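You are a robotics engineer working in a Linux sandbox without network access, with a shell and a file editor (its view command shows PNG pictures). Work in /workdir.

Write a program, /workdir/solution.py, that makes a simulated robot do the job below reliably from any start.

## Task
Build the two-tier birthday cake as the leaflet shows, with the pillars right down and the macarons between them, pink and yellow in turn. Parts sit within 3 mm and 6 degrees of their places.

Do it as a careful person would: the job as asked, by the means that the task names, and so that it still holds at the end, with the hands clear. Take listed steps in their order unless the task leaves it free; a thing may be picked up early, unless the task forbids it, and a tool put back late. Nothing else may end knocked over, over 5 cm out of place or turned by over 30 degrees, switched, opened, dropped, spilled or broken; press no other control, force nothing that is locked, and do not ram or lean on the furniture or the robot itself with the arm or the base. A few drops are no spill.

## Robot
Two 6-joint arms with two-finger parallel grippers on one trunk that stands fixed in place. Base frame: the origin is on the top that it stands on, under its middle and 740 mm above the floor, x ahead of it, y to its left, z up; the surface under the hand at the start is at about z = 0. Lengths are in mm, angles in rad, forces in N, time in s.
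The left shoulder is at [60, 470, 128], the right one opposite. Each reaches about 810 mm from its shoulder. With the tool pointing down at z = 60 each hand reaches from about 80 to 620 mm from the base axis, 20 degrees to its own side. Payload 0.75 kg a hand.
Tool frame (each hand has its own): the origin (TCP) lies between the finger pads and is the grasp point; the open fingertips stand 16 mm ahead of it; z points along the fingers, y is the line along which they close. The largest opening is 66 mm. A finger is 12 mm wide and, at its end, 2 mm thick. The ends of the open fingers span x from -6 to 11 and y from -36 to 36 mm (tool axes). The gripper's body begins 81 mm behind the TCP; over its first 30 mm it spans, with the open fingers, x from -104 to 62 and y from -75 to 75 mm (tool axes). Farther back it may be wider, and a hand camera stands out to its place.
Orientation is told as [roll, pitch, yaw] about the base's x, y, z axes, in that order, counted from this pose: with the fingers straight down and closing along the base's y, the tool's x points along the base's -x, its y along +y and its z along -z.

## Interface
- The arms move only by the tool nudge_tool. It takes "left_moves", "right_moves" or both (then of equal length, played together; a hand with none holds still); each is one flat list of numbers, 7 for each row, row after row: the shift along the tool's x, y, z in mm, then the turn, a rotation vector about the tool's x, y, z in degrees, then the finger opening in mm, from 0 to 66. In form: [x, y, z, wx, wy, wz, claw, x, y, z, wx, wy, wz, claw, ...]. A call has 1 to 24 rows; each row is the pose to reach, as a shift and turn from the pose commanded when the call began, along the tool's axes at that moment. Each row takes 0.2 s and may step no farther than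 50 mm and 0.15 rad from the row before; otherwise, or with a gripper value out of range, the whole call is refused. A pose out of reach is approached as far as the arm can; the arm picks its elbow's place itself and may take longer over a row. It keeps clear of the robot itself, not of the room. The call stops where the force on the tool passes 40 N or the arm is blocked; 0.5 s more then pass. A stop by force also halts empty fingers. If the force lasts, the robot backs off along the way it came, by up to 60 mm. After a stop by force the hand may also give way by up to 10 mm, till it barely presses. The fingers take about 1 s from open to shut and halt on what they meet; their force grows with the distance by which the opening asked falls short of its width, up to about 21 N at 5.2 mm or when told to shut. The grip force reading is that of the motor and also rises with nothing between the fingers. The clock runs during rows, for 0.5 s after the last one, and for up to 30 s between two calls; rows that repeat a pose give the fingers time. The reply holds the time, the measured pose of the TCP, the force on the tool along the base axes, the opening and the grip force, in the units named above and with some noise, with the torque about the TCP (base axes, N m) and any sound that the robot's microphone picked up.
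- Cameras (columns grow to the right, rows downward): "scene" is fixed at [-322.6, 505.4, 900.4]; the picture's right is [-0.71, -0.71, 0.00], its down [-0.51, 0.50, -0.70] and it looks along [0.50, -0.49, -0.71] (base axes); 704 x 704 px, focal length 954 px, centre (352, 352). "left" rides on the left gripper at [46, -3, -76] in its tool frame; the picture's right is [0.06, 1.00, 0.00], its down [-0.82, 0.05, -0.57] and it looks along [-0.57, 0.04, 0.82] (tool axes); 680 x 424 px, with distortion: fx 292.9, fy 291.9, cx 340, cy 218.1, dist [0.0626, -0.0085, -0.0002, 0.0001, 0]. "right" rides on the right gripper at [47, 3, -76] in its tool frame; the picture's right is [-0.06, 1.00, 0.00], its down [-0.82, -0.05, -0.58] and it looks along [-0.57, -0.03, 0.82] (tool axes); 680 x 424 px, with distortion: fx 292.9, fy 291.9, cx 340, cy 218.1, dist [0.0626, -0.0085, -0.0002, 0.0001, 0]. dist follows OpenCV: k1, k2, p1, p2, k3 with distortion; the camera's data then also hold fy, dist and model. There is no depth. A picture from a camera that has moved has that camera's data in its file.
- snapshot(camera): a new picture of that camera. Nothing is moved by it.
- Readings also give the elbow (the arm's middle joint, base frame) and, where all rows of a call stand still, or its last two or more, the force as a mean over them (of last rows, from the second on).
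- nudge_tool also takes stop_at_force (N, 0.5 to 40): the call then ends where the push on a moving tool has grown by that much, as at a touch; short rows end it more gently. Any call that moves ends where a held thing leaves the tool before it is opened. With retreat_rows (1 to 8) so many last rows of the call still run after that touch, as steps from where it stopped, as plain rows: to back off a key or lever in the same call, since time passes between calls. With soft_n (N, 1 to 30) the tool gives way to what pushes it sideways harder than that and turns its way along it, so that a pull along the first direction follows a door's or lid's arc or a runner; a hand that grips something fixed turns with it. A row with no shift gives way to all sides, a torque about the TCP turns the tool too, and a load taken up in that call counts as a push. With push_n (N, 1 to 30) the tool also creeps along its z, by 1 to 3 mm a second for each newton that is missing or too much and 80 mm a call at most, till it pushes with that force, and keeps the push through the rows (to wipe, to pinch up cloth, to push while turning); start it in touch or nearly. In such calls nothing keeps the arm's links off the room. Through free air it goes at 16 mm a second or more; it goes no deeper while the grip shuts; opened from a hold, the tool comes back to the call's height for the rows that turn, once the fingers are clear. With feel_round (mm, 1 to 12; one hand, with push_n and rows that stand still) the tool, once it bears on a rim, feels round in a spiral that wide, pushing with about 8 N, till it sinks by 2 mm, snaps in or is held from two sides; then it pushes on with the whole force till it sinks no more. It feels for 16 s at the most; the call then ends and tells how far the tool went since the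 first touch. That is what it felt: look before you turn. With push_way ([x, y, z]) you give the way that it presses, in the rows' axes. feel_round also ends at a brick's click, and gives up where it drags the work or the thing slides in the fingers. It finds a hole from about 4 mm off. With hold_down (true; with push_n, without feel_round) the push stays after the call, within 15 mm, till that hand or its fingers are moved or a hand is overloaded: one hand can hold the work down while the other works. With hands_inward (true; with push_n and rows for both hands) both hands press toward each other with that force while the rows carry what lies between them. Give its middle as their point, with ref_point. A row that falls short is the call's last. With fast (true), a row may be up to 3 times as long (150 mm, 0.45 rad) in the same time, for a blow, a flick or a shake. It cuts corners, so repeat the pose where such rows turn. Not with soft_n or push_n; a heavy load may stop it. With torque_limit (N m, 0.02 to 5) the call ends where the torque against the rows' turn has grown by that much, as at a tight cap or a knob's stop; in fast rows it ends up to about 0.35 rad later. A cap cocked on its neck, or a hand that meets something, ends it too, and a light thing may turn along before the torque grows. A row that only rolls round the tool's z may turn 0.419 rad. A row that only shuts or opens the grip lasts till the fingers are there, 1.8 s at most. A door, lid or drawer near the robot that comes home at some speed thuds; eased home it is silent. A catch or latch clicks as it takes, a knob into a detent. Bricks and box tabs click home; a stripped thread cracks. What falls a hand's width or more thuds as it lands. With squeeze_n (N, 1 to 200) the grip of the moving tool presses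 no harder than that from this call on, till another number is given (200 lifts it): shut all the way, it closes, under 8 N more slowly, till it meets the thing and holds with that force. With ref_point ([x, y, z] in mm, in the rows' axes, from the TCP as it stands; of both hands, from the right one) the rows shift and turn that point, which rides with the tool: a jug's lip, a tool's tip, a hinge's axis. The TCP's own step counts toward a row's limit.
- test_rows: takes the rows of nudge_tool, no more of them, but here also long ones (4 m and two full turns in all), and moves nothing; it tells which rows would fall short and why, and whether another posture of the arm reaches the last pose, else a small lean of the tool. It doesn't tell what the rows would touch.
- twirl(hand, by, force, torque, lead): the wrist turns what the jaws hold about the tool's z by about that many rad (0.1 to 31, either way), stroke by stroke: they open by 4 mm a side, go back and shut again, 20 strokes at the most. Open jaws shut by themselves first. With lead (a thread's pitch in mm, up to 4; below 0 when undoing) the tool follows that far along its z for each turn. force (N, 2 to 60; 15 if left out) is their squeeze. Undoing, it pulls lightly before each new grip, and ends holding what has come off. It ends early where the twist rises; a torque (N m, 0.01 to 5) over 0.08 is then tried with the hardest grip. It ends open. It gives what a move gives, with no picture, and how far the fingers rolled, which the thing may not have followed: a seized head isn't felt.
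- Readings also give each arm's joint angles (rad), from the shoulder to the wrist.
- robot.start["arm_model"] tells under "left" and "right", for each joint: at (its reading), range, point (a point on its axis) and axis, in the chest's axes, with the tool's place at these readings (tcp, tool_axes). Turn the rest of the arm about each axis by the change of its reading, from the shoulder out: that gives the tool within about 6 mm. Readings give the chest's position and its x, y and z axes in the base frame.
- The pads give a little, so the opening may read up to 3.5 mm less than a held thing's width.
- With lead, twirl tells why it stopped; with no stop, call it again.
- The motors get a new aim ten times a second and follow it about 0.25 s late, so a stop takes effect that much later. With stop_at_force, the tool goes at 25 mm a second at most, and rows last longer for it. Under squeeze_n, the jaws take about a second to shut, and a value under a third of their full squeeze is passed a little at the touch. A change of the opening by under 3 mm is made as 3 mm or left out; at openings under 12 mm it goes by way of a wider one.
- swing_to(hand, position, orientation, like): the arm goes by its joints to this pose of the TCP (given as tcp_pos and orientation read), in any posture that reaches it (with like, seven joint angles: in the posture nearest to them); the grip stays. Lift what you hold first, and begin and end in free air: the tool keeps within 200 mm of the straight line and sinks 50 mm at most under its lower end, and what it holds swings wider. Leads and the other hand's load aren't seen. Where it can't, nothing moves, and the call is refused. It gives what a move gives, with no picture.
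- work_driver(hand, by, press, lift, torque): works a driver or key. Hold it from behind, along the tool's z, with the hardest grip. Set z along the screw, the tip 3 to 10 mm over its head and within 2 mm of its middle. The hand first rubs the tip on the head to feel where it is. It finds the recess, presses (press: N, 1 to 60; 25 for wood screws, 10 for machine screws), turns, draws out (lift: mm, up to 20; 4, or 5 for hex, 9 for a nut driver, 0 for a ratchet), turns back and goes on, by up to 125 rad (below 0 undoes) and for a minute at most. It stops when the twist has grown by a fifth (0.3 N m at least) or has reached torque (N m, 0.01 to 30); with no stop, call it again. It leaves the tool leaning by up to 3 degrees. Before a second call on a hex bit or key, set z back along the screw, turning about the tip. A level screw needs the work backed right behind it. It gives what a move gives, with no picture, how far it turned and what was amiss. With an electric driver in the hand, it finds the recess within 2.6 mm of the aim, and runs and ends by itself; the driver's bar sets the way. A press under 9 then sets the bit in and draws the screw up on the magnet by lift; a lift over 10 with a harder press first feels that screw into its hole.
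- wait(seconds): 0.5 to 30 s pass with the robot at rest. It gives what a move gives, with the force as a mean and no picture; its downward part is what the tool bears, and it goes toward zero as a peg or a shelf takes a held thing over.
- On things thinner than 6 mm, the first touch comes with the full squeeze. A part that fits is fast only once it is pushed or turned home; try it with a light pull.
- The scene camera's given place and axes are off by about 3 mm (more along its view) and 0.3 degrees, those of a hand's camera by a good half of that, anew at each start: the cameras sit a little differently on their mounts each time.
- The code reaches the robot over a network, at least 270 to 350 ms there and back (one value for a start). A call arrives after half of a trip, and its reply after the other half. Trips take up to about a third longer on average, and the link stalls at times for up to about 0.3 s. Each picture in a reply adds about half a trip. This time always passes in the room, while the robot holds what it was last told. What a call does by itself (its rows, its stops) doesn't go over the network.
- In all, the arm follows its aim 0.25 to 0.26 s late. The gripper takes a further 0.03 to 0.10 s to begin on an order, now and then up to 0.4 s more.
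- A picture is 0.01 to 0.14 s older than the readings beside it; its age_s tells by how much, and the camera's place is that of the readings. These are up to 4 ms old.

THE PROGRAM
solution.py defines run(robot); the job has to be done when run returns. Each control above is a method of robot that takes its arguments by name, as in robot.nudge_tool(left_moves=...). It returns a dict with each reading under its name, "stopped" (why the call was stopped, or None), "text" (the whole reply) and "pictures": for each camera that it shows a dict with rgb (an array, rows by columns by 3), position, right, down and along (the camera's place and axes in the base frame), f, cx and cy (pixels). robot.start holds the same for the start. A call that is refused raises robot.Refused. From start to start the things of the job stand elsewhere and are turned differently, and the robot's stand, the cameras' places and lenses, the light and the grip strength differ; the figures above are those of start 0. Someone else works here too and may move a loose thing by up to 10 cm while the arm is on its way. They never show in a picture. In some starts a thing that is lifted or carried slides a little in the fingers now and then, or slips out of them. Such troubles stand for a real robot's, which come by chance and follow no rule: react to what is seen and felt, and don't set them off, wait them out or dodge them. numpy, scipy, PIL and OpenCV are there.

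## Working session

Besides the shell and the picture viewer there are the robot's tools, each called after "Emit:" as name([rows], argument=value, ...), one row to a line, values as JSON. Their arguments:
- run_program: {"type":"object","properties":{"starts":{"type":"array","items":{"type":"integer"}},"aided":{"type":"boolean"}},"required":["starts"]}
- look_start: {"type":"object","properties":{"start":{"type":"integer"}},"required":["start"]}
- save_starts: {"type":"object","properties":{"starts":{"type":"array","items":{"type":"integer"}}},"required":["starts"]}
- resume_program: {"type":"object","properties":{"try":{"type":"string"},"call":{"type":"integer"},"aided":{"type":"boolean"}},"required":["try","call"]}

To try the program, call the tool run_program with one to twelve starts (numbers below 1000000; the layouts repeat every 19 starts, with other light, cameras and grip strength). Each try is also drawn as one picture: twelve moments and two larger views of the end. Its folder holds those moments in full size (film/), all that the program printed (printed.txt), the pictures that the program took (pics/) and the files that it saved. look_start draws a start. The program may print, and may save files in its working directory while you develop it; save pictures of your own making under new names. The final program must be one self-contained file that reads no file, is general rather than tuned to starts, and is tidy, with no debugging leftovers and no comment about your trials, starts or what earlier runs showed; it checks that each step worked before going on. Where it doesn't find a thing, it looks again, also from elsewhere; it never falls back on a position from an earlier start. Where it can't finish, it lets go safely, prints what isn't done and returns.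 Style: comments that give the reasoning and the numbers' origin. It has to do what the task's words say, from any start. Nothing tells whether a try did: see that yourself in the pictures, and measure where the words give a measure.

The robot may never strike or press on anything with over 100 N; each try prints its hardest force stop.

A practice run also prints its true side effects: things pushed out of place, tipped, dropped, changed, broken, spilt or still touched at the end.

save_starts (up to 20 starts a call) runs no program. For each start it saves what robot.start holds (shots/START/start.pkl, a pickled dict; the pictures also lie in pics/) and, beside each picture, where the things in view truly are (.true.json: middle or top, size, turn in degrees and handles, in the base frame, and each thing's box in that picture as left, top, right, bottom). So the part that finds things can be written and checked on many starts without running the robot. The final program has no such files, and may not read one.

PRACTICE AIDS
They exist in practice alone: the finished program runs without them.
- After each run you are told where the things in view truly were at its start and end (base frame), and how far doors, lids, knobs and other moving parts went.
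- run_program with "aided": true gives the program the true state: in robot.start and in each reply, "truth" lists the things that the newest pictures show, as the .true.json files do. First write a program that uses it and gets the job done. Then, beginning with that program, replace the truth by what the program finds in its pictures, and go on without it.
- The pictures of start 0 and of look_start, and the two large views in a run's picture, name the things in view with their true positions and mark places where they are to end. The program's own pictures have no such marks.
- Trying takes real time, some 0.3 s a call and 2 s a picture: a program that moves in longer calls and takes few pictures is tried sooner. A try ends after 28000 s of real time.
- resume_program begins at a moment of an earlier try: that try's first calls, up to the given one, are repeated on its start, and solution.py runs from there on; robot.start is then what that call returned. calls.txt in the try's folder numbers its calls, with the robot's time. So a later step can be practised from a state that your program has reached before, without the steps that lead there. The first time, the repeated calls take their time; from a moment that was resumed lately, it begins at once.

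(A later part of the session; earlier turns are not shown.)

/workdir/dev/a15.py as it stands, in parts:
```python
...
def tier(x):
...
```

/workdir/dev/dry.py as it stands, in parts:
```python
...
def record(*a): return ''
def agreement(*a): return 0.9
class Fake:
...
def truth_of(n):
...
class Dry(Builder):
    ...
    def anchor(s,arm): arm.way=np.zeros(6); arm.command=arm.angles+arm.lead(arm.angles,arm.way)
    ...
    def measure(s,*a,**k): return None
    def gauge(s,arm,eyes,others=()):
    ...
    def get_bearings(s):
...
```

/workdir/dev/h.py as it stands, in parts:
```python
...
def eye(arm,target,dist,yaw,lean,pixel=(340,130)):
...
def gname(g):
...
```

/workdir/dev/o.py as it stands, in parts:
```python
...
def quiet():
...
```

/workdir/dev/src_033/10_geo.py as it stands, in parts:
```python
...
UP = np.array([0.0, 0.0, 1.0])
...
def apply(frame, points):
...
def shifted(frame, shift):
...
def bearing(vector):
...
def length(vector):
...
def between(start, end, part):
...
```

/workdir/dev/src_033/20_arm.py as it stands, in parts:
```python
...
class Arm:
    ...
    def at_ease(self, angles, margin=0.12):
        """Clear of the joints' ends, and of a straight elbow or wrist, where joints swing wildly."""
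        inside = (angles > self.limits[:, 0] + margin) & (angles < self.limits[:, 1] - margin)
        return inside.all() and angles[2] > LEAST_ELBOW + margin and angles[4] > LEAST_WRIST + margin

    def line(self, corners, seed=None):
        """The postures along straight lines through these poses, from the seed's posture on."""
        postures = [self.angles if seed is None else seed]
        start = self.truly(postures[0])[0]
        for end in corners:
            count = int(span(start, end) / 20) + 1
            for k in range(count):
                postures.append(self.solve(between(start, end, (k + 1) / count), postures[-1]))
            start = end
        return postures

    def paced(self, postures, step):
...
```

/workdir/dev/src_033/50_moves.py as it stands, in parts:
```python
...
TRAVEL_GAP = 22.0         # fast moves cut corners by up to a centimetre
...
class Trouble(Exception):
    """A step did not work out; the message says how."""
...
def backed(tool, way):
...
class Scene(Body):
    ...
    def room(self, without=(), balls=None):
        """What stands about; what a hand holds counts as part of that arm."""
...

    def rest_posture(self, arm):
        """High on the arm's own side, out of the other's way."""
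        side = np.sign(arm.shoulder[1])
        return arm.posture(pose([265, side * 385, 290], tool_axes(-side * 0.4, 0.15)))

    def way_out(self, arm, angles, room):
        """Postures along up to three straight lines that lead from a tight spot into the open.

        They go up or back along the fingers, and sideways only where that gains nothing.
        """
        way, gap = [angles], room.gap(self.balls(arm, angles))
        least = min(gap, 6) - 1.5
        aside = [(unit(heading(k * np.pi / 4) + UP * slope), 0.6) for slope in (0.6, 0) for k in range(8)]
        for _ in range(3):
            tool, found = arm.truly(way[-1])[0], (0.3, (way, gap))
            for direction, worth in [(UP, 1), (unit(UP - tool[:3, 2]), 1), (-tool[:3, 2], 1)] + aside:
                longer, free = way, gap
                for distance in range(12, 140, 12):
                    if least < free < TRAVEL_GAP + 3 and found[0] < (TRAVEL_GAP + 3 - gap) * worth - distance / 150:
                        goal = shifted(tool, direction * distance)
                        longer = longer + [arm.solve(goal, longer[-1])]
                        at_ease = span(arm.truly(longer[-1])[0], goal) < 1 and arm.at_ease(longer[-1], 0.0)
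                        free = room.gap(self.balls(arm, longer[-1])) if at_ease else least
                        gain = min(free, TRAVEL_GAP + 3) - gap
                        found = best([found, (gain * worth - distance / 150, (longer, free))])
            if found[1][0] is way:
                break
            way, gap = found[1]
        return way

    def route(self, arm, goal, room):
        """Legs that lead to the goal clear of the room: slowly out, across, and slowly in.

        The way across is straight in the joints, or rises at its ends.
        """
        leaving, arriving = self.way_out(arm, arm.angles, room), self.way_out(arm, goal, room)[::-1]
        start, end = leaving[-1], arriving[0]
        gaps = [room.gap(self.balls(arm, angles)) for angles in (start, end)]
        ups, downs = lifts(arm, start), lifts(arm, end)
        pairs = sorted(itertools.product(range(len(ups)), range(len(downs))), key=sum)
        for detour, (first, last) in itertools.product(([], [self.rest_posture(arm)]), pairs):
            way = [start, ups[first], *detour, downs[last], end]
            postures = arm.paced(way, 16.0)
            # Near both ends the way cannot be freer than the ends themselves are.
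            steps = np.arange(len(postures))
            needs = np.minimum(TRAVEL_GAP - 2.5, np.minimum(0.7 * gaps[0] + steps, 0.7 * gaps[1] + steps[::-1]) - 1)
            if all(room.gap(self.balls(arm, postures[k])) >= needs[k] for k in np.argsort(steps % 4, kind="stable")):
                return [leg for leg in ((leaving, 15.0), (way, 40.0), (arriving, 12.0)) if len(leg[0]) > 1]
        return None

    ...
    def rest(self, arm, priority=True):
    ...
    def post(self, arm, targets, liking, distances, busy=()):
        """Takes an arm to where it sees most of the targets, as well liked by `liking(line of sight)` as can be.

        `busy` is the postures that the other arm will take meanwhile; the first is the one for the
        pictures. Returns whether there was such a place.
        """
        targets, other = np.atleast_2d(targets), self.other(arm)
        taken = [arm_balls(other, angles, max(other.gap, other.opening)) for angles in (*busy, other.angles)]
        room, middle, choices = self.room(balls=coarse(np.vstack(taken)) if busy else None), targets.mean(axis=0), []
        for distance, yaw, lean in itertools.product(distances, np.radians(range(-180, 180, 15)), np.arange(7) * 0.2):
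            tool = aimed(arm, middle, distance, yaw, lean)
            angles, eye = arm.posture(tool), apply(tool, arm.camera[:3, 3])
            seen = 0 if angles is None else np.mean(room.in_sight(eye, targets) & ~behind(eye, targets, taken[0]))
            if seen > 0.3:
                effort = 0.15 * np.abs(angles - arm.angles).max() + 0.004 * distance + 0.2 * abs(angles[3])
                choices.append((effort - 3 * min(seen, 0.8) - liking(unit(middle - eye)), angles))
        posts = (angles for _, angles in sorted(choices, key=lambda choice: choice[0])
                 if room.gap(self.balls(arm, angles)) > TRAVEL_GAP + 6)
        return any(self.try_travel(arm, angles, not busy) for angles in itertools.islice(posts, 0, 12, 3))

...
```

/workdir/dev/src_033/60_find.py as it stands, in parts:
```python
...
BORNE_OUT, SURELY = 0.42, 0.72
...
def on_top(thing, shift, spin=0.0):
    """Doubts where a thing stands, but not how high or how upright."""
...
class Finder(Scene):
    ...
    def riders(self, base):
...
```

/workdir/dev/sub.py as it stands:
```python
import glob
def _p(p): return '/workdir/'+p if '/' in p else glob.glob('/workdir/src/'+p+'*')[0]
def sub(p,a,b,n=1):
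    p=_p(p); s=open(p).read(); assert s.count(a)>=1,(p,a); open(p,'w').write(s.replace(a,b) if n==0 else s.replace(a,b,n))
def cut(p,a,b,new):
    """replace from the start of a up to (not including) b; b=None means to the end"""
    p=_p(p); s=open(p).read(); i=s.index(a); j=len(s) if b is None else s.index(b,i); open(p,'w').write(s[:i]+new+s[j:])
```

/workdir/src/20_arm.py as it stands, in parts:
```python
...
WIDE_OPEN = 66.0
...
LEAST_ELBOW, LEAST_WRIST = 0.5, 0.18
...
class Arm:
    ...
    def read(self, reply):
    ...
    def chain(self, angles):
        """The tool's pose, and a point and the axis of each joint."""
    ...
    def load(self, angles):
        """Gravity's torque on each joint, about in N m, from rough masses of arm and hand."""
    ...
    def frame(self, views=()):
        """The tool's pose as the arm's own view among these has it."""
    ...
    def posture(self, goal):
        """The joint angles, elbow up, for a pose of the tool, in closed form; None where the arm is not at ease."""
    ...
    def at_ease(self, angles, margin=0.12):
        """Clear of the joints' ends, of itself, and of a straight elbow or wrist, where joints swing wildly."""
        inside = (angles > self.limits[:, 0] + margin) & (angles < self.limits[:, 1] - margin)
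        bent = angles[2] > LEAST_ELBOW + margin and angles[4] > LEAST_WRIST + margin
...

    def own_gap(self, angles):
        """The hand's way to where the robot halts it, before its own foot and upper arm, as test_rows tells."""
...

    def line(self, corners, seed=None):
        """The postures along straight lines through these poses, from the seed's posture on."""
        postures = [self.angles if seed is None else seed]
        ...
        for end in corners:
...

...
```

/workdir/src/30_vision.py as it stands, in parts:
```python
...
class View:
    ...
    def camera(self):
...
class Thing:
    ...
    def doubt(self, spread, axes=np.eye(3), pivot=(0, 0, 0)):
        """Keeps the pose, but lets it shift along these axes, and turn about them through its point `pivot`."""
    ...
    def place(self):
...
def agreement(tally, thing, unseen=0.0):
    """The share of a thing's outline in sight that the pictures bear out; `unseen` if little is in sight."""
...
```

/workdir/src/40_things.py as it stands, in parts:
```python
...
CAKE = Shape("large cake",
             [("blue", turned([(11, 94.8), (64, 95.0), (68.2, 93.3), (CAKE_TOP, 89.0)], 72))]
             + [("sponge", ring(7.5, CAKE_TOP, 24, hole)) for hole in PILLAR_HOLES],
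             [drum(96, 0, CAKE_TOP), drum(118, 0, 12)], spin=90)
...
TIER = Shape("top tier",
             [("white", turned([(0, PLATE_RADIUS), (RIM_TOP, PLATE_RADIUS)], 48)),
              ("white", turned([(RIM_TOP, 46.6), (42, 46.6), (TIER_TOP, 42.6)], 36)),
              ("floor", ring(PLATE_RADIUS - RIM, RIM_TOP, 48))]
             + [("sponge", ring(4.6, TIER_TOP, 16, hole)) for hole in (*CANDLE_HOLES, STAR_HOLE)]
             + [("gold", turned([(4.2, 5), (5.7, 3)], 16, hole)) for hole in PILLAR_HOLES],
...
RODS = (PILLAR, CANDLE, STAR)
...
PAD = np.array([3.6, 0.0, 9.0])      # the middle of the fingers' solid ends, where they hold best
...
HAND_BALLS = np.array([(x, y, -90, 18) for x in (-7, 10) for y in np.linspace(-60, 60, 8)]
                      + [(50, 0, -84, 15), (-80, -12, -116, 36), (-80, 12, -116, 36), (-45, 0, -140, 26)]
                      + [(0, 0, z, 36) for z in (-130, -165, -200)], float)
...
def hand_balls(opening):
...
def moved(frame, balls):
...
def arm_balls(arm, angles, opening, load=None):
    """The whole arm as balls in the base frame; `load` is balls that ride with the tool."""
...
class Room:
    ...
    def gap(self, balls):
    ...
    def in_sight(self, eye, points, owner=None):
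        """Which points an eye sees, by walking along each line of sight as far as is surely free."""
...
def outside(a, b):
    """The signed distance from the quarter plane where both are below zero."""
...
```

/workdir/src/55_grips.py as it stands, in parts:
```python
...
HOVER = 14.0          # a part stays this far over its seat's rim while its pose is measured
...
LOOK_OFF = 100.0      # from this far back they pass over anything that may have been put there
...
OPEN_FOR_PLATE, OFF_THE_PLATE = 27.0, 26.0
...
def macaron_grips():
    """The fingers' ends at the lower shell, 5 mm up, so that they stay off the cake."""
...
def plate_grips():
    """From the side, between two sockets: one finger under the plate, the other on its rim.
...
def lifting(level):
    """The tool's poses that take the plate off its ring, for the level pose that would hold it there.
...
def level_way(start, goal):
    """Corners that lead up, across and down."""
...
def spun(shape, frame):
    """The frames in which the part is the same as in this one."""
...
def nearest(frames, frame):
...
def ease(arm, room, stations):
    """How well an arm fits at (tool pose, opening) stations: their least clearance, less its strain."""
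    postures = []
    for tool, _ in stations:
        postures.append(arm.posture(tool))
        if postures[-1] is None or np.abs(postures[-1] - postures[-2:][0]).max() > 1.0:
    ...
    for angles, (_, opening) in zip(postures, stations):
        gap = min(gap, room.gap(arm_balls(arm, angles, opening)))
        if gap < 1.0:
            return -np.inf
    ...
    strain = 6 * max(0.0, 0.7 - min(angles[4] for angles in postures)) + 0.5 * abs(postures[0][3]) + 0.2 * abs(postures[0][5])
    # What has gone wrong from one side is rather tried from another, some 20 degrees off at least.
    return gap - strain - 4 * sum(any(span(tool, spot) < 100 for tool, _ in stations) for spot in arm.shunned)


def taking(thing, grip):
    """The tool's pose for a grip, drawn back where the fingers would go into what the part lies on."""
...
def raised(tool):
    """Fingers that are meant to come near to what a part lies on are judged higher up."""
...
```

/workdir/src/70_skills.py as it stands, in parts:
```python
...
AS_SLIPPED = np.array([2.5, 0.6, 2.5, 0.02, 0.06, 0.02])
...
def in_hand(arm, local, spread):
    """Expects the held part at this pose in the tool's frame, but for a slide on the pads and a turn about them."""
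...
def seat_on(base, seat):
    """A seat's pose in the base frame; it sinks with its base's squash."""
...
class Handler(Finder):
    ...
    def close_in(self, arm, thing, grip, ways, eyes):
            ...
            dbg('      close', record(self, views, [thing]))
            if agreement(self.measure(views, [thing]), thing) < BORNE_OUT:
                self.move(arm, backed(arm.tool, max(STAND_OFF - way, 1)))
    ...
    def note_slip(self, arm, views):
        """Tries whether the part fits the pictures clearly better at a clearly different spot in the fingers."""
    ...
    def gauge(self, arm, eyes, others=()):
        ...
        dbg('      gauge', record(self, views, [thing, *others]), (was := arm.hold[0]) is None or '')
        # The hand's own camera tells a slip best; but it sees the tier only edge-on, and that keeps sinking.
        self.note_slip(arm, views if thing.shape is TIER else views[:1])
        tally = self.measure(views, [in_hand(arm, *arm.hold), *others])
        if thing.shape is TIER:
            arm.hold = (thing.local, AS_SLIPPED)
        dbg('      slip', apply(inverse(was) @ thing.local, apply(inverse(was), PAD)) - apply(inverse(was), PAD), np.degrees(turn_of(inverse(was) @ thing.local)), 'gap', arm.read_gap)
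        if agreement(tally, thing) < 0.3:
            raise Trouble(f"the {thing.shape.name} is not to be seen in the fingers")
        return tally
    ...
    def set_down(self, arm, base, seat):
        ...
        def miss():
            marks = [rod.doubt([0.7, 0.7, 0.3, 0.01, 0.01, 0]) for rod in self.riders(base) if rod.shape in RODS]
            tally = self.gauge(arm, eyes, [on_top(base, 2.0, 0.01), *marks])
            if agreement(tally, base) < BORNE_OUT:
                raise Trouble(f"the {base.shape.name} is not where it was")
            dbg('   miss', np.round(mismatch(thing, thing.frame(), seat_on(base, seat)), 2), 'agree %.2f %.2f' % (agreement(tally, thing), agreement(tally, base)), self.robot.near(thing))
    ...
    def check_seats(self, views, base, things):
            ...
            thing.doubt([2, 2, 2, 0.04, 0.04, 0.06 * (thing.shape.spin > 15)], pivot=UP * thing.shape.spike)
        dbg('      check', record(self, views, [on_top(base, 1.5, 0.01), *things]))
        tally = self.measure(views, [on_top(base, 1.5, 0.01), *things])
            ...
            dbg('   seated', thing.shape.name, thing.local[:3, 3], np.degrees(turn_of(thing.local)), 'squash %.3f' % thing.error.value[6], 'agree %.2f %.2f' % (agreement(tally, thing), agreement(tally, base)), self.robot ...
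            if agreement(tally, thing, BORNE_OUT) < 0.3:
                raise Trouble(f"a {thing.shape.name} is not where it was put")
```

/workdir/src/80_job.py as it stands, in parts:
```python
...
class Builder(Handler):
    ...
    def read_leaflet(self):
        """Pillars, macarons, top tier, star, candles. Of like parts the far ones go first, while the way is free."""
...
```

```bash
cd /workdir && cat > /tmp/ed.py <<'E'
exec(open('/workdir/dev/sub.py').read())
sub('70_','''        # The hand's own camera tells a slip best; but it sees the tier only edge-on, and that keeps sinking.
        self.note_slip(arm, views if thing.shape is TIER else views[:1])
        tally = self.measure(views, [in_hand(arm, *arm.hold), *others])
        if thing.shape is TIER:
            arm.hold = (thing.local, AS_SLIPPED)
''','''        self.note_slip(arm, views)
        tally = self.measure(views, [in_hand(arm, *arm.hold), *others])
        if thing.shape is TIER:       # it keeps sinking a little
            arm.hold = (thing.local, AS_SLIPPED)
''')
sub('70_','''        if agreement(tally, thing) < 0.3:
            raise Trouble(f"the {thing.shape.name} is not to be seen in the fingers")''','''        if best_agreement(tally, thing) < 0.3:
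            raise Trouble(f"the {thing.shape.name} is not to be seen in the fingers")''')
sub('70_','''            if agreement(self.measure(views, [thing]), thing) < BORNE_OUT:''','''            if best_agreement(self.measure(views, [thing]), thing) < BORNE_OUT:''')
sub('70_','''            marks = [rod.doubt([0.7, 0.7, 0.3, 0.01, 0.01, 0]) for rod in self.riders(base) if rod.shape in RODS]
            tally = self.gauge(arm, eyes, [on_top(base, 2.0, 0.01), *marks])
            if agreement(tally, base) < BORNE_OUT:
''','''            # The rods that are in the base help to tell where it is. They themselves stay as they were measured.
            marks = [rod.doubt([0.7, 0.7, 0.3, 0.01, 0.01, 0]) for rod in self.riders(base) if rod.shape in RODS]
            tally = self.gauge(arm, eyes, [on_top(base, 2.0, 0.005), *marks])
            for rod in marks:
                rod.error.value[:] = 0
            if best_agreement(tally, base) < BORNE_OUT:
''')
sub('70_','on_top(base, 1.5, 0.01)','on_top(base, 1.5, 0.005)',0)
sub('70_','''            if agreement(tally, thing, BORNE_OUT) < 0.3:''','''            if best_agreement(tally, thing, BORNE_OUT) < 0.3:''')
s=open('/workdir/src/30_vision.py').read().rstrip('\n')
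s+='''


def best_agreement(tally, thing, unseen=0.0):
    """The same in the view that bears it out best; glare or the hand's shadow can spoil the others."""
    shares = [agreement({key: pair}, thing) for key, pair in tally.items() if key[0] is thing]
    return max(agreement(tally, thing, unseen), *shares)


'''
open('/workdir/src/30_vision.py','w').write(s)
sub('55_','''    # What has gone wrong from one side''','''    tool, opening = stations[0]
    between_fingers = apply(tool, PAD + np.outer(np.linspace(-0.4, 0.4, 5), [0, opening, 0]))
    strain += 6 * np.mean(~room.in_sight(apply(tool, arm.camera[:3, 3]), between_fingers))
    # What has gone wrong from one side''')
sub('55_','''their least clearance, less its strain."""''','''their least clearance, less its strain.

    It counts as a strain too if the hand's camera cannot see what is between the fingers at the first of them.
    """''')
E
python3 /tmp/ed.py && sed -i 's/^def agreement(\*a): return 0.9/def agreement(*a): return 0.9\nbest_agreement=agreement/' dev/dry.py && cat dev/dv.py | head -20 && export OMP_NUM_THREADS=1 OPENBLAS_NUM_THREADS=1 && (python3 dev/dry.py 0 1 2 3 4 5 6 7 8 9 > /tmp/d1.txt 2>&1 & python3 dev/dry.py 10 11 12 13 14 15 16 17 18 > /tmp/d2.txt 2>&1; wait) ; cat /tmp/d1.txt /tmp/d2.txt | cut -c1-420
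```

```text
"""dev helpers: load src modules, draw overlays"""
import sys,os,glob,pickle,json
import numpy as np, cv2
np.set_printoptions(suppress=True,linewidth=200,precision=2)
for f in sorted(glob.glob('/workdir/src/*.py')): exec(compile(open(f).read(),f,'exec'))
exec(open('/workdir/dev/h.py').read()); SAVE_FITS=False
def overlay(view,things,views=None,sc=2,box=None):
    im=cv2.resize(np.clip(view.rgb,0,255).astype(np.uint8),None,fx=sc,fy=sc,interpolation=cv2.INTER_CUBIC)[...,::-1].copy()
    for t in things:
        fr=t.drawn(views or [view]); pts,nr,num=outline(view,t.pieces,fr)
        if not len(pts): continue
        px=view.project(apply(fr,pts)); e,g=seek_edges(view,px,nr,np.array([t.pieces[n][0] for n in num]),2)
        for p,q,ok in zip(px,e,g):
            cv2.circle(im,tuple(int(v) for v in np.round((p+.5)*sc-.5)),1,(0,255,0) if ok and np.linalg.norm(p-q)<1.3 else (0,0,255),-1)
    if view.blocked.any():
        cs,_=cv2.findContours(cv2.resize(view.blocked,None,fx=sc,fy=sc,interpolation=cv2.INTER_NEAREST),cv2.RETR_LIST,cv2.CHAIN_APPROX_SIMPLE); cv2.drawContours(im,cs,-1,(255,255,0),1)
    if box: im=im[int(box[1]*sc):int(box[3]*sc),int(box[0]*sc):int(box[2]*sc)]
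    return im
def sheet(ims,cols,out):
    H=max(i.shape[0] for i in ims);W=max(i.shape[1] for i in ims)
0 done 14 t 764 cpu 50 gap -0.5 9:close_in elbow 536 piL30 piL30 piL30 piL30 piR-0 yeR-0 yeR15 piR-0 tierR stLh64/90s stRh46/30 caLh43/45s caRh43/45 caLh43/45s caLh43/30 ['9:choice -2.9 STOPOVER']
1 done 14 t 743 cpu 54 gap 0.9 9:close_in elbow 555 piL30 piL30 piL30 piL30 piR42 yeL42 yeR-0 piR15 tierR stLh57/75s caLh43/30 caLh43/75 caLh43/45 caLh43/30 []
2 done 14 t 707 cpu 38 gap 0.0 9:close_in elbow 536 piL45 piL30 piL30 piL30 piR-0 yeR-0 yeR15 piR15 tierR stRh47/75s caLh43/58 caRh43/45 caLh43/45 caLh43/30s []
3 done 14 t 722 cpu 39 gap 0.2 9:close_in elbow 547 piL30 piL30 piL30 piL30 piL15 yeR15 yeR-0 piR-0 tierR stLh55/82s caLh43/45s caRh43/58 caLh43/45s caLh43/30s []
4 done 14 t 713 cpu 38 gap 0.1 9:close_in elbow 536 piL30 piL30 piL30 piL30 piL15 yeR15 yeR15 piR-0 tierR stLh64/-90s caLh43/58 caLh43/75 caLh43/45 caLh43/30s []
5 done 14 t 761 cpu 47 gap 0.1 9:close_in elbow 536 piL30 piL30 piL30 piL30 piL30 yeR-0 yeR15 piR15 tierR stLh49/-60s caLh43/30 caLh43/67 caLh43/45 caLh43/30 []
6 done 14 t 741 cpu 42 gap 0.3 9:close_in elbow 536 piL30 piL30 piL30 piL30 piL15 yeR15 yeR15 piR-0 tierR stLh47/75s caLh43/58 caLh43/30 caRh43/45 caLh43/45 caLh43/30 ['11:choice 1.5 STOPOVER']
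7 done 14 t 756 cpu 42 gap 0.3 9:close_in elbow 536 piL30 piL30 piL30 piL30 piL15 yeL30 yeR-0 piR-0 tierR stLh47/75s caLh43/30 caLh43/67 caLh43/45 caLh43/30s []
8 done 7 t 453 cpu 21 gap 4.6 6:close_in elbow 554 piL30 piL30 piL30 piL30 piL15 yeR15 yeR-0 ['7:!!! SETBACK neither hand can bring a pink macaron to its pla', '7:!!! SETBACK neither hand can bring a pink macaron to its pla', '7:!!! SETBACK neither hand can bring a pink macaron to its pla']
9 done 14 t 758 cpu 39 gap 0.3 9:close_in elbow 548 piL30 piL30 piL30 piL30 piL-0 yeR15 yeL-0 yeR15 piR-0 tierR stLh47/75s caLh43/45s caLh43/75 caLh43/45 caLh43/30s ['5:choice 3.8 STOPOVER']
10 done 14 t 739 cpu 47 gap -0.1 9:close_in elbow 548 piL30 piL30 piL30 piL30 piL15 yeR-0 yeR-0 piR-0 tierR stLh56/82s caLh43/45 caLh43/30 caRh43/45 caLh43/45 caLh43/30 ['11:choice 1.5 STOPOVER']
11 done 14 t 710 cpu 43 gap -3.4 11:close_in elbow 536 piL30 piL30 piL30 piL30 piL30 yeR15 yeR-0 piR-0 tierR stLh47/75s caLh43/45s caLh43/75s caLh43/45 caLh43/30 ['6:(no travel) the left arm has no free way']
12 done 14 t 710 cpu 38 gap 0.3 9:close_in elbow 546 piL30 piL30 piL30 piL30 piR-0 yeR-0 yeR15 piR-0 tierR stLh47/75s caLh43/58s caRh43/45 caLh43/45s caLh43/30 []
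13 done 7 t 456 cpu 24 gap 4.6 5:close_in elbow 554 piL30 piL30 piL30 piL30 piL30 yeR-0 yeR15 ['7:!!! SETBACK neither hand can bring a pink macaron to its pla', '7:!!! SETBACK neither hand can bring a pink macaron to its pla', '7:!!! SETBACK neither hand can bring a pink macaron to its pla']
14 done 8 t 579 cpu 33 gap 4.6 5:close_in elbow 554 piL30 piL30 piL30 piL30 piR-0 yeR-0 yeR15 piR15 ['8:!!! SETBACK neither hand can bring the top tier to its place', '8:!!! SETBACK neither hand can bring the top tier to its place', '8:!!! SETBACK neither hand can bring the top tier to its place']
15 done 14 t 735 cpu 47 gap 0.0 9:close_in elbow 553 piL30 piL30 piL30 piL30 piR-20 yeR-0 yeR-0 piR-0 tierR stLh47/-75s caLh43/45s caRh43/58 caLh43/45 caLh43/30 []
16 done 14 t 727 cpu 45 gap 0.4 9:close_in elbow 547 piL30 piL30 piL30 piL30 piL15 yeR-0 yeR-0 piR42 tierR stLh47/67s caLh43/45s caLh43/67 caLh43/45 caLh43/30s []
17 done 14 t 715 cpu 41 gap 0.1 11:close_in elbow 536 piL30 piL30 piL30 piL30 piL30 yeR15 yeR30 piR-0 tierR stLh47/75s caLh43/45s caLh43/67s caLh43/45 caLh43/30s []
18 done 14 t 820 cpu 65 gap -0.5 9:close_in elbow 542 piL30 piL30 piL30 piL30 piR-0 yeR-0 yeR-0 piR-0 tierR stLh55/-90s stRh46/30 caLh43/30 caLh43/30s caRh43/45 caLh43/45 caLh43/30 ['4:(no travel) the left arm has no free way', '9:choice -4.2 STOPOVER', '11:choice 1.4 STOPOVER']
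```

```bash
cd /workdir && cat > /tmp/a.py <<'E'
__name__='x'
exec(open('/workdir/dev/dry.py').read())
for n in (8,13,14):
    S=Dry(Fake(pickle.load(open(f'/workdir/shots/{n}/start.pkl','rb')))); S.T=truth_of(n)
    for a in S.arms: S.anchor(a); S.rest(a)
    S.get_bearings()
    print(n,[(t.shape.name,t.place[:2].round()) for t in S.things if 'mac' in t.shape.name or t.shape in (TIER,CAKE)], np.degrees(bearing(S.tier.frame()[:3,0])))
    a=S.right
    if n!=14:
        t=min([t for t in S.things if 'pink' in t.shape.name],key=lambda t:length(t.place-a.shoulder))
        room=S.room([t])
        FOLDED_ELBOW=9
        for g in macaron_grips():
            row=[]
            for f in spun(t.shape,np.eye(4)):
                tool=taking(t,f@g); st=[raised(tool),shifted(tool,UP*20),backed(tool,45),backed(tool,100)]
                qs=[a.posture(x) for x in st]
                if all(q is not None for q in qs): row.append('%d:%s/%.0f'%(np.degrees(bearing(-tool[:3,0])),[int(a.own_gap(q)) for q in qs],min(room.gap(arm_balls(a,q,45)) for q in qs)))
            print(gname(g),*row)
        FOLDED_ELBOW=2.0
    else:
        FOLDED_ELBOW=9
        seat=seat_on(S.cake,S.read_leaflet()[8].seat); frame=S.tier.frame(); room=S.room([S.tier])
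        for grip in plate_grips():
          for start in spun(TIER, frame):
            lift, end = lifting(start @ grip), nearest(spun(TIER, seat), start) @ grip
            high, over, _ = level_way(lift[-1], shifted(end, UP * (TIER.spike + HOVER)))
            tools = [backed(lift[0], LOOK_OFF), lift[0], lift[-1], *(between(high, over, k / 4) for k in range(5)),end, backed(end, OFF_THE_PLATE)]
            e=ease(a,room,[(tool,27) for tool in tools])
            if e>-99: print('%.1f'%e,'%.0f'%np.degrees(bearing(lift[0][:3,2])),[int(a.own_gap(a.posture(x))) for x in tools])
E
python3 /tmp/a.py
```

```text
8 [('large cake', array([310.,   0.])), ('top tier', array([ 329., -261.])), ('pink macaron', array([ 122., -129.])), ('yellow macaron', array([ 159., -238.])), ('pink macaron', array([ 119., -348.])), ('yellow macaron', array([ 210., -335.]))] -23.000000000000007
h14/-20 -49:[-32, -23, -19, -5]/-28 -34:[-15, -12, -12, 0]/-20 -19:[-15, -10, -6, 8]/-16 -3:[-15, -7, 0, 16]/-15 11:[-8, -5, 5, 24]/-10 26:[-3, -3, 9, 30]/-3 40:[-1, -2, 12, 34]/9 56:[-1, -1, 13, 37]/12 71:[-1, -1, 13, 37]/12 86:[-1, -1, 12, 35]/10 101:[-3, -3, 9, 31]/-2 116:[-8, -4, 5, 25]/-9 131:[-15, -7, 0, 17]/-14 146:[-15, -9, -5, 9]/-16 160:[-15, -12, -12, 1]/-20 176:[-30, -22, -19, -4]/-28
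h13/-0 -79:[-36, -32, -22, 4]/-17 -64:[-15, -14, -14, 4]/-19 -49:[-13, -13, -13, 4]/-20 -34:[-12, -12, -12, 5]/-17 -19:[-11, -11, -11, 5]/-17 -3:[-10, -10, -10, 6]/-21 11:[-9, -9, -9, 6]/-21 26:[-9, -9, -9, 6]/-17 40:[-9, -8, -8, 7]/-11 56:[-9, -8, -8, 7]/-1 71:[-9, -8, -8, 7]/-0 86:[-9, -8, -8, 7]/-10 101:[-9, -8, -8, 7]/-17 116:[-9, -9, -9, 6]/-21 131:[-10, -10, -10, 6]/-21 146:[-11, -11, -11, 5]/-17 160:[-12, -12, -12, 5]/-17 176:[-13, -13, -13, 4]/-20 -169:[-13, -13, -13, 4]/-19 -154:[-34, -30, -20, 4]/-17 -139:[-50, -46, -35, -5]/-8 -93:[-52, -47, -36, -6]/-7
h14/15 -79:[-15, -12, 0, 20]/-5 -64:[-10, -10, -3, 16]/-11 -49:[-11, -11, -6, 12]/-15 -34:[-11, -11, -9, 7]/-16 -19:[-12, -12, -12, 3]/-20 -3:[-16, -18, -16, 0]/-26 131:[-16, -18, -17, 0]/-26 146:[-11, -11, -12, 3]/-20 160:[-11, -11, -9, 7]/-16 176:[-11, -11, -6, 12]/-16 -169:[-10, -10, -3, 16]/-11 -154:[-15, -12, -1, 20]/-6 -139:[-21, -17, -3, 22]/6 -93:[-21, -18, -3, 22]/7
h14/30 -79:[-5, -5, 13, 40]/10 -63:[-6, -6, 8, 32]/-2 -49:[-14, -8, 2, 22]/-9 -34:[-21, -10, -4, 11]/-14 -19:[-21, -12, -11, 0]/-19 -3:[-21, -19, -19, -9]/-29 131:[-21, -20, -20, -9]/-30 146:[-21, -12, -12, 0]/-20 160:[-21, -10, -4, 10]/-15 176:[-16, -8, 2, 22]/-9 -169:[-6, -6, 8, 31]/-3 -154:[-5, -5, 12, 39]/9
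h14/42 -64:[-3, -3, 17, 47]/7 -49:[-11, -6, 9, 34]/-4 -34:[-23, -21, 0, 19]/-12 -19:[-34, -21, -9, 1]/-20 -3:[-34, -21, -20, -16]/-29 131:[-34, -21, -21, -18]/-30 146:[-34, -21, -10, 0]/-20 160:[-25, -21, 0, 17]/-13 176:[-13, -6, 9, 33]/-5 -169:[-3, -3, 17, 46]/6
13 [('large cake', array([318., -31.])), ('top tier', array([ 381., -314.])), ('pink macaron', array([ 150., -185.])), ('yellow macaron', array([ 265., -228.])), ('pink macaron', array([ 181., -407.])), ('yellow macaron', array([ 171., -331.]))] -6.9999999999999964
h14/-20 -78:[-19, -14, -15, -2]/-23 -63:[-15, -10, -8, 5]/-17 -48:[-15, -7, -2, 13]/-15 -33:[-11, -5, 3, 21]/-12 -18:[-4, -3, 8, 28]/-8 -3:[-1, -1, 11, 33]/3 12:[0, 0, 14, 36]/12 26:[0, 0, 14, 38]/12 41:[0, 0, 14, 37]/12 57:[-1, -1, 12, 34]/4 71:[-4, -3, 8, 28]/-7 87:[-10, -5, 3, 22]/-11 102:[-15, -7, -1, 14]/-15 117:[-15, -10, -8, 5]/-16 131:[-17, -13, -14, -1]/-23
h13/-0 -93:[-12, -12, -12, 4]/-19 -78:[-11, -11, -11, 5]/-18 -63:[-10, -11, -10, 5]/-17 -48:[-10, -10, -10, 6]/-18 -33:[-9, -9, -9, 6]/-21 -18:[-9, -8, -8, 7]/-18 -3:[-9, -7, -7, 7]/-15 12:[-9, -7, -7, 7]/-4 26:[-9, -7, -7, 7]/4 41:[-9, -7, -7, 7]/-3 57:[-9, -7, -7, 7]/-15 71:[-9, -8, -8, 7]/-18 87:[-9, -9, -9, 6]/-21 102:[-10, -10, -10, 6]/-18 117:[-11, -11, -10, 5]/-17 131:[-11, -11, -11, 5]/-18 146:[-12, -12, -12, 4]/-19 162:[-23, -20, -13, 4]/-17 176:[-42, -38, -28, 0]/-13 -168:[-55, -50, -39, -8]/-1 -138:[-55, -50, -39, -8]/-1 -123:[-43, -39, -29, 0]/-12 -108:[-25, -21, -13, 4]/-17
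h14/15 -93:[-10, -10, -3, 15]/-13 -78:[-11, -10, -6, 10]/-15 -63:[-11, -10, -10, 6]/-17 -48:[-12, -14, -13, 2]/-22 -33:[-19, -17, -19, 0]/-26 87:[-20, -17, -19, 0]/-26 102:[-13, -14, -13, 1]/-23 117:[-11, -10, -10, 5]/-17 131:[-11, -10, -7, 10]/-15 146:[-10, -10, -3, 14]/-13 162:[-10, -9, -1, 18]/-10 176:[-18, -14, -1, 22]/1 -123:[-18, -15, -1, 22]/2 -108:[-10, -9, -1, 19]/-9
h14/30 -93:[-10, -6, 6, 28]/-6 -78:[-21, -8, 0, 18]/-12 -63:[-21, -10, -7, 6]/-16 -48:[-21, -13, -14, -4]/-22 102:[-21, -14, -15, -5]/-23 117:[-21, -10, -7, 5]/-16 131:[-21, -8, 0, 17]/-12 146:[-11, -6, 6, 27]/-7 162:[-5, -5, 11, 36]/4 176:[-4, -4, 15, 43]/12 -108:[-5, -5, 11, 37]/5
h14/42 -93:[-4, -4, 14, 42]/3 -78:[-21, -10, 6, 27]/-8 -63:[-34, -21, -4, 11]/-15 -48:[-34, -21, -14, -6]/-22 102:[-34, -21, -15, -8]/-23 117:[-34, -21, -5, 10]/-15 131:[-22, -12, 5, 26]/-9 146:[-4, -4, 14, 41]/2 162:[-2, -2, 21, 52]/10 -108:[-1, -1, 21, 53]/10
14 [('large cake', array([203., -37.])), ('top tier', array([ 253., -330.])), ('pink macaron', array([  -1., -113.])), ('yellow macaron', array([ 219., -240.])), ('pink macaron', array([ 139., -298.])), ('yellow macaron', array([  62., -284.]))] -24.000000000000007
3.6 81 [13, -13, -13, 21, 29, 35, 59, 103, 93, 80]
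```

```bash
cd /workdir && grep -v '~~MOVED' runs/033_start51/dbg.txt | grep -E 'PICK|around|SETBACK|STOPPED|TEXT.*reach|choice' | sed -n 12,45p | cut -c1-220; sed -n '276,286p;338,346p' runs/033_start51/calls.txt | cut -c1-260; python3 - <<'E'
exec(open('/workdir/dev/o.py').read()); quiet()
import glob,re
S,out=load(glob.glob('/workdir/runs/034_*')[0]+'/self.pkl')
for w,t in out[:40]:
    if 'short' in t: print(t[:420])
E
```

```text
   around [-0.07 -1.03  0.87] TRUE [306.0, 144.0, 59.0] tilt 0 yaw -90.0 est-true [7.  0.1 0. ]
   choice 6.7 
PICK pink macaron left h14/30s call 168 334.6
   around [-0.53  0.53 -0.46] TRUE [150.0, -185.0, 11.0] tilt 0 yaw 150.0 est-true [ 6.2  1.2 -0.5]
   choice 7.1 
PICK yellow macaron right h13/0 call 191 373.9
   around [0.6 0.1 0.5] TRUE [170.0, -331.0, 11.0] tilt 0 yaw -119.0 est-true [ 7.  -1.  -0.5]
   choice 5.1 
PICK yellow macaron right h14/42 call 217 420.0
   around [ 0.31 -0.66 -0.03] TRUE [390.0, -32.0, 81.0] tilt 0 yaw 107.0 est-true [ 5.2 -1.9  0.5]
   choice 9.3 
PICK yellow macaron right h14/15 call 241 462.1
   around [-0.28  0.39 -0.17] TRUE [265.0, -229.0, 11.0] tilt 0 yaw -77.0 est-true [ 5.8 -0.5 -0.5]
   choice 8.5 
PICK pink macaron right h14/30 call 271 510.9
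   ~~TEXT 279 right hand out of reach, approached as far as the arm can: row 3 (row 3: the arm would meet the robot's body; short by 4.0 mm and 0.0 rad)
   ~~TEXT 280 right hand out of reach, approached as far as the arm can: row 1 (row 1: the arm would meet the robot's body; short by 4.0 mm and 0.0 rad)
   around [-0.61 -1.84 -3.62] TRUE [181.0, -407.0, 11.0] tilt 0 yaw -93.0 est-true [ 6.9 -0.6 -0.5]
!!! SETBACK the fingers do not get around the pink macaron call 285 t 535.9
   choice 8.5 
PICK pink macaron right h14/30 call 309 590.1
   ~~TEXT 316 right hand out of reach, approached as far as the arm can: row 2 (row 2: the arm would meet the robot's body; short by 6.0 mm and 0.0 rad)
   around [  1.07  -1.79 -13.13] TRUE [181.0, -407.0, 11.0] tilt 0 yaw -93.0 est-true [ 6.7 -0.5 -0.5]
!!! SETBACK the fingers do not get around the pink macaron call 322 t 614.4
   STOPPED None 342
   choice 8.5 
PICK pink macaron right h14/30 call 346 665.0
   around [-0.18 -1.03 -3.49] TRUE [181.0, -407.0, 11.0] tilt 0 yaw -93.0 est-true [ 6.9 -0.4 -0.5]
!!! SETBACK the fingers do not get around the pink macaron call 359 t 688.7
   choice 8.5 
PICK pink macaron right h14/30 call 383 742.2
   STOPPED None 385
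   around [-0.56 -0.71 -0.22] TRUE [181.0, -407.0, 11.0] tilt 0 yaw -93.0 est-true [ 7.1 -0.6 -0.5]
PICK tier right 5.718578194024219 83.08424997067469 1.0 call 435 830.9
276 525.7 s nudge_tool
277 526.0 s snapshot
278 527.9 s nudge_tool
279 528.3 s snapshot
280 530.0 s nudge_tool
281 531.0 s nudge_tool
282 532.1 s nudge_tool
283 533.2 s nudge_tool
284 534.2 s nudge_tool
285 535.9 s nudge_tool
286 537.2 s wait
338 649.1 s nudge_tool
339 649.5 s snapshot
340 654.9 s nudge_tool
341 655.2 s snapshot
342 656.6 s nudge_tool
343 657.7 s swing_to
344 661.1 s nudge_tool
345 661.5 s snapshot
346 665.0 s nudge_tool
right hand would fall short: row 12 (row 12: the arm would meet the robot's body; short by 14.0 mm and 0.087 rad; no clear posture reaches the last pose from here; it does with the tool turned by [-0.227, -0.105, 0.052] rad about the base axes)
right hand would fall short: row 11, 12 (row 11: the arm would meet the robot's body; short by 6.0 mm and 0.192 rad; no clear posture reaches the last pose from here; it does with the tool turned by [-0.332, -0.175, -0.367] rad about the base axes)
right hand would fall short: row 8, 9, 10, 11, 12 (row 8: the arm would meet the robot's body; short by 15.0 mm and 0.157 rad; no clear posture reaches the last pose from here)
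right hand would fall short: row 7, 8, 9, 10, 11, 12 (row 7: the arm would meet the robot's body; short by 10.0 mm and 0.052 rad; no clear posture reaches the last pose from here)
right hand would fall short: row 12 (row 12: joint 6 at its end (1 is at the shoulder); short by 2.0 mm and 0.227 rad; another posture of the arm reaches the last pose)
right hand would fall short: row 12 (row 12: the arm can't take that pose from this posture; short by 1.0 mm and 0.157 rad; another posture of the arm reaches the last pose)
right hand would fall short: row 10, 11, 12 (row 10: the arm would meet the robot's body; short by 13.0 mm and 0.087 rad; no clear posture reaches the last pose from here)
right hand would fall short: row 11, 12 (row 11: the arm would meet the robot's body; short by 6.0 mm and 0.017 rad; no clear posture reaches the last pose from here)
right hand would fall short: row 8, 9, 10, 11, 12 (row 8: the arm would meet the robot's body; short by 30.0 mm and 0.122 rad; no clear posture reaches the last pose from here)
right hand would fall short: row 11, 12 (row 11: the arm would meet the robot's body; short by 11.0 mm and 0.14 rad; no clear posture reaches the last pose from here)
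right hand would fall short: row 9, 10, 11, 12 (row 9: the arm would meet the robot's body; short by 18.0 mm and 0.122 rad; no clear posture reaches the last pose from here)
right hand would fall short: row 11, 12 (row 11: the arm would meet the robot's body; short by 12.0 mm and 0.105 rad; no clear posture reaches the last pose from here; it does with the tool turned by [0.07, -0.209, -0.14] rad about the base axes)
right hand would fall short: row 12 (row 12: the arm would meet the robot's body; short by 12.0 mm and 0.087 rad; no clear posture reaches the last pose from here)
```

```bash
cd /workdir && cat > /tmp/ed.py <<'E'
exec(open('/workdir/dev/sub.py').read())
cut('20_','''        """Clear of the joints' ends, of itself''','    def line(','''        """Clear of the joints' ends, and of a straight elbow or wrist, where joints swing wildly."""
        inside = (angles > self.limits[:, 0] + margin) & (angles < self.limits[:, 1] - margin)
        return inside.all() and angles[2] > LEAST_ELBOW + margin and angles[4] > LEAST_WRIST + margin

    def own_gap(self, angles):
        """The hand's way to where the robot may halt it before its own foot and upper arm; sizes from test_rows."""
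        if angles[2] < FOLDED_ELBOW:
            return np.inf
        tool, points, _ = self.chain(angles)
        balls = moved(tool, np.vstack([HAND_BALLS * [1, 1, 1, 1.4], hand_balls(WIDE_OPEN)[::9]]))
        foot = outside(np.linalg.norm(balls[:, :2] - self.shoulder[:2], axis=1) - 116, balls[:, 2] - 100)
        upper_arm = cdist(balls[:, :3], np.linspace(points[1], points[2], 12)).min(axis=1) - 60
        return (np.minimum(foot, upper_arm) - balls[:, 3]).min()

''')
sub('55_','''        gap = min(gap, room.gap(arm_balls(arm, angles, opening)))
''','''        gap = min(gap, room.gap(arm_balls(arm, angles, opening)), 7 + 0.35 * arm.own_gap(angles))
''')
sub('50_','''    def rest_posture(self, arm):''','''    def gap(self, arm, angles, room):
        """An arm's clearance in a posture; 8 mm from itself are as good as the full gap from the room."""
        return min(room.gap(self.balls(arm, angles)), arm.own_gap(angles) + TRAVEL_GAP - 8)

    def rest_posture(self, arm):''')
sub('50_','[angles], room.gap(self.balls(arm, angles))','[angles], self.gap(arm, angles, room)')
sub('50_','free = room.gap(self.balls(arm, longer[-1])) if','free = self.gap(arm, longer[-1], room) if')
sub('50_','gaps = [room.gap(self.balls(arm, angles)) for','gaps = [self.gap(arm, angles, room) for')
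sub('50_','all(room.gap(self.balls(arm, postures[k])) >= needs[k]','all(self.gap(arm, postures[k], room) >= needs[k]')
sub('50_','if room.gap(self.balls(arm, angles)) > TRAVEL_GAP + 6)','if self.gap(arm, angles, room) > TRAVEL_GAP + 6)')
E
python3 /tmp/ed.py && export OMP_NUM_THREADS=1 OPENBLAS_NUM_THREADS=1 && sed -i 's/^        FOLDED_ELBOW=.*$//' /tmp/a.py && python3 /tmp/a.py | cut -c1-330; (python3 dev/dry.py 8 14 0 > /tmp/d1.txt 2>&1 & python3 dev/dry.py 13 18 11 > /tmp/d2.txt 2>&1; wait) ; cat /tmp/d1.txt /tmp/d2.txt | cut -c1-420
```

```text
8 [('large cake', array([310.,   0.])), ('top tier', array([ 329., -261.])), ('pink macaron', array([ 122., -129.])), ('yellow macaron', array([ 159., -238.])), ('pink macaron', array([ 119., -348.])), ('yellow macaron', array([ 210., -335.]))] -23.000000000000007
h14/-20 -49:[-40, -37, -32, 0]/-28 -34:[-38, -33, -27, 0]/-20 -19:[-34, -32, -22, 0]/-16 -3:[-26, -25, -15, 6]/-15 11:[-26, -18, -6, 18]/-10 26:[-12, -12, 3, 30]/-3 40:[0, 0, 14, 41]/9 56:[4, 10, 25, 50]/12 71:[4, 9, 24, 46]/12 86:[-1, -1, 13, 38]/10 101:[-13, -14, 0, 28]/-2 116:[-24, -24, -9, 18]/-9 131:[-32, -29, -16, 9]/-14 1
h13/-0 -79:[-36, -32, -22, 3]/-17 -64:[-34, -30, -23, 3]/-19 -49:[-36, -32, -25, 3]/-20 -34:[-35, -30, -25, 3]/-17 -19:[-37, -34, -26, 3]/-17 -3:[-33, -32, -25, 3]/-21 11:[-32, -25, -24, 3]/-21 26:[-30, -20, -18, 3]/-17 40:[-15, -15, -8, 10]/-11 56:[-9, 0, 2, 18]/-1 71:[-9, -5, -4, 15]/-0 86:[-19, -17, -12, 11]/-10 101:[-26, -26
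h14/15 -79:[-16, -15, -3, 21]/-5 -64:[-25, -23, -10, 10]/-11 -49:[-31, -28, -18, 2]/-15 -34:[-32, -30, -22, 2]/-16 -19:[-39, -34, -27, 2]/-20 -3:[-39, -35, -30, 2]/-26 131:[-40, -40, -33, 2]/-26 146:[-34, -34, -29, 2]/-20 160:[-30, -30, -19, 2]/-16 176:[-28, -27, -17, 2]/-16 -169:[-28, -19, -9, 8]/-11 -154:[-15, -14, 0, 17]/-6 -
h14/30 -79:[-4, -4, 16, 43]/10 -63:[-15, -15, 3, 30]/-2 -49:[-24, -22, -8, 16]/-9 -34:[-29, -27, -17, 1]/-14 -19:[-37, -35, -27, -5]/-19 -3:[-48, -38, -34, -5]/-29 131:[-42, -42, -37, -4]/-30 146:[-33, -33, -26, -4]/-20 160:[-28, -28, -21, -1]/-15 176:[-27, -22, -8, 12]/-9 -169:[-15, -14, 3, 26]/-3 -154:[-6, -6, 13, 39]/9
h14/42 -64:[-10, -10, 13, 45]/7 -49:[-18, -17, 1, 28]/-4 -34:[-26, -25, -12, 11]/-12 -19:[-36, -36, -25, -7]/-20 -3:[-51, -45, -37, -16]/-29 131:[-44, -42, -42, -16]/-30 146:[-34, -32, -27, -10]/-20 160:[-30, -26, -14, 7]/-13 176:[-20, -18, 0, 25]/-5 -169:[-12, -12, 10, 41]/6
13 [('large cake', array([318., -31.])), ('top tier', array([ 381., -314.])), ('pink macaron', array([ 150., -185.])), ('yellow macaron', array([ 265., -228.])), ('pink macaron', array([ 181., -407.])), ('yellow macaron', array([ 171., -331.]))] -6.9999999999999964
h14/-20 -78:[-36, -35, -28, 0]/-23 -63:[-36, -32, -24, 0]/-17 -48:[-29, -28, -18, 0]/-15 -33:[-26, -20, -10, 13]/-12 -18:[-18, -14, 0, 25]/-8 -3:[-4, -4, 10, 37]/3 12:[4, 5, 21, 46]/12 26:[4, 16, 30, 51]/12 41:[4, 4, 20, 43]/12 57:[-7, -7, 8, 33]/4 71:[-19, -19, -5, 23]/-7 87:[-28, -28, -14, 14]/-11 102:[-33, -30, -19, 3]/-15 11
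h13/-0 -93:[-35, -31, -25, 3]/-19 -78:[-34, -31, -25, 3]/-18 -63:[-36, -32, -25, 3]/-17 -48:[-35, -33, -25, 3]/-18 -33:[-32, -28, -25, 3]/-21 -18:[-32, -20, -20, 3]/-18 -3:[-22, -20, -12, 7]/-15 12:[-9, -6, -2, 15]/-4 26:[-9, 1, 1, 19]/4 41:[-11, -11, -6, 13]/-3 57:[-23, -21, -16, 10]/-15 71:[-30, -30, -19, 3]/-18 87:[-36, -36, 
h14/15 -93:[-28, -25, -14, 6]/-13 -78:[-31, -28, -20, 2]/-15 -63:[-34, -31, -25, 2]/-17 -48:[-39, -35, -28, 2]/-22 -33:[-39, -33, -30, 1]/-26 87:[-40, -40, -33, 2]/-26 102:[-37, -37, -30, 2]/-23 117:[-29, -29, -23, 2]/-17 131:[-28, -28, -17, 2]/-15 146:[-28, -22, -14, 4]/-13 162:[-20, -15, -2, 13]/-10 176:[-18, -14, -1, 23]/1 -1
h14/30 -93:[-19, -19, -1, 23]/-6 -78:[-26, -24, -12, 9]/-12 -63:[-32, -32, -21, -5]/-16 -48:[-44, -36, -31, -5]/-22 102:[-37, -37, -33, -4]/-23 117:[-29, -29, -21, -4]/-16 131:[-27, -25, -13, 5]/-12 146:[-21, -17, 0, 20]/-7 162:[-9, -9, 9, 34]/4 176:[-1, -1, 19, 46]/12 -108:[-8, -8, 11, 37]/5
h14/42 -93:[-12, -12, 8, 37]/3 -78:[-21, -21, -4, 20]/-8 -63:[-34, -29, -17, 2]/-15 -48:[-42, -42, -32, -16]/-22 102:[-37, -37, -31, -14]/-23 117:[-34, -28, -20, 0]/-15 131:[-26, -22, -5, 17]/-9 146:[-14, -14, 5, 34]/2 162:[-8, -8, 16, 50]/10 -108:[-6, -6, 19, 53]/10
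14 [('large cake', array([203., -37.])), ('top tier', array([ 253., -330.])), ('pink macaron', array([  -1., -113.])), ('yellow macaron', array([ 219., -240.])), ('pink macaron', array([ 139., -298.])), ('yellow macaron', array([  62., -284.]))] -24.000000000000007
1.6 81 [13, -13, -13, 21, 29, 35, 59, 103, 93, 80]
8 done 14 t 717 cpu 36 gap 0.3 9:close_in elbow 543 piL30 piL30 piL30 piL30 piL15 yeR15 yeR-0 piR-20 tierR stLh47/75s caLh43/45 caLh43/75 caLh43/45 caLh43/30 []
14 done 14 t 785 cpu 48 gap -0.4 9:close_in elbow 536 piL30 piL30 piL30 piL30 piR-0 yeR-0 yeR15 piR15 tierR stLh56/82s caLh43/45 caLh43/30 caRh43/45 caLh43/45s caLh43/30 ['11:choice 0.9 STOPOVER']
0 done 14 t 724 cpu 39 gap -0.1 9:close_in elbow 536 piL30 piL30 piL30 piL30 piR-0 yeR-0 yeR15 piR-0 tierR stLh47/82s caLh43/45s caRh43/45 caLh43/45s caLh43/30 []
13 done 14 t 745 cpu 39 gap 0.3 9:close_in elbow 536 piL30 piL30 piL30 piL30 piL30 yeR-0 yeR-0 piR-20 tierR stLh47/75s caLh43/45s caLh43/30s caRh43/45 caLh43/45 caLh43/30 ['11:choice 1.5 STOPOVER']
18 done 14 t 816 cpu 57 gap -0.5 9:close_in elbow 542 piL30 piL30 piL30 piL30 piR-0 yeR-0 yeR-0 piR-0 tierR stLh55/90s stRh46/30 caLh43/30 caLh43/30s caRh43/45 caLh43/45 caLh43/30 ['4:(no travel) the left arm has no free way', '9:choice -4.0 STOPOVER', '11:choice 1.4 STOPOVER']
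11 done 14 t 710 cpu 36 gap -3.4 11:close_in elbow 536 piL30 piL30 piL30 piL30 piL30 yeR15 yeR-0 piR-0 tierR stLh47/75s caLh43/45s caLh43/75s caLh43/45 caLh43/30 ['6:(no travel) the left arm has no free way']
```

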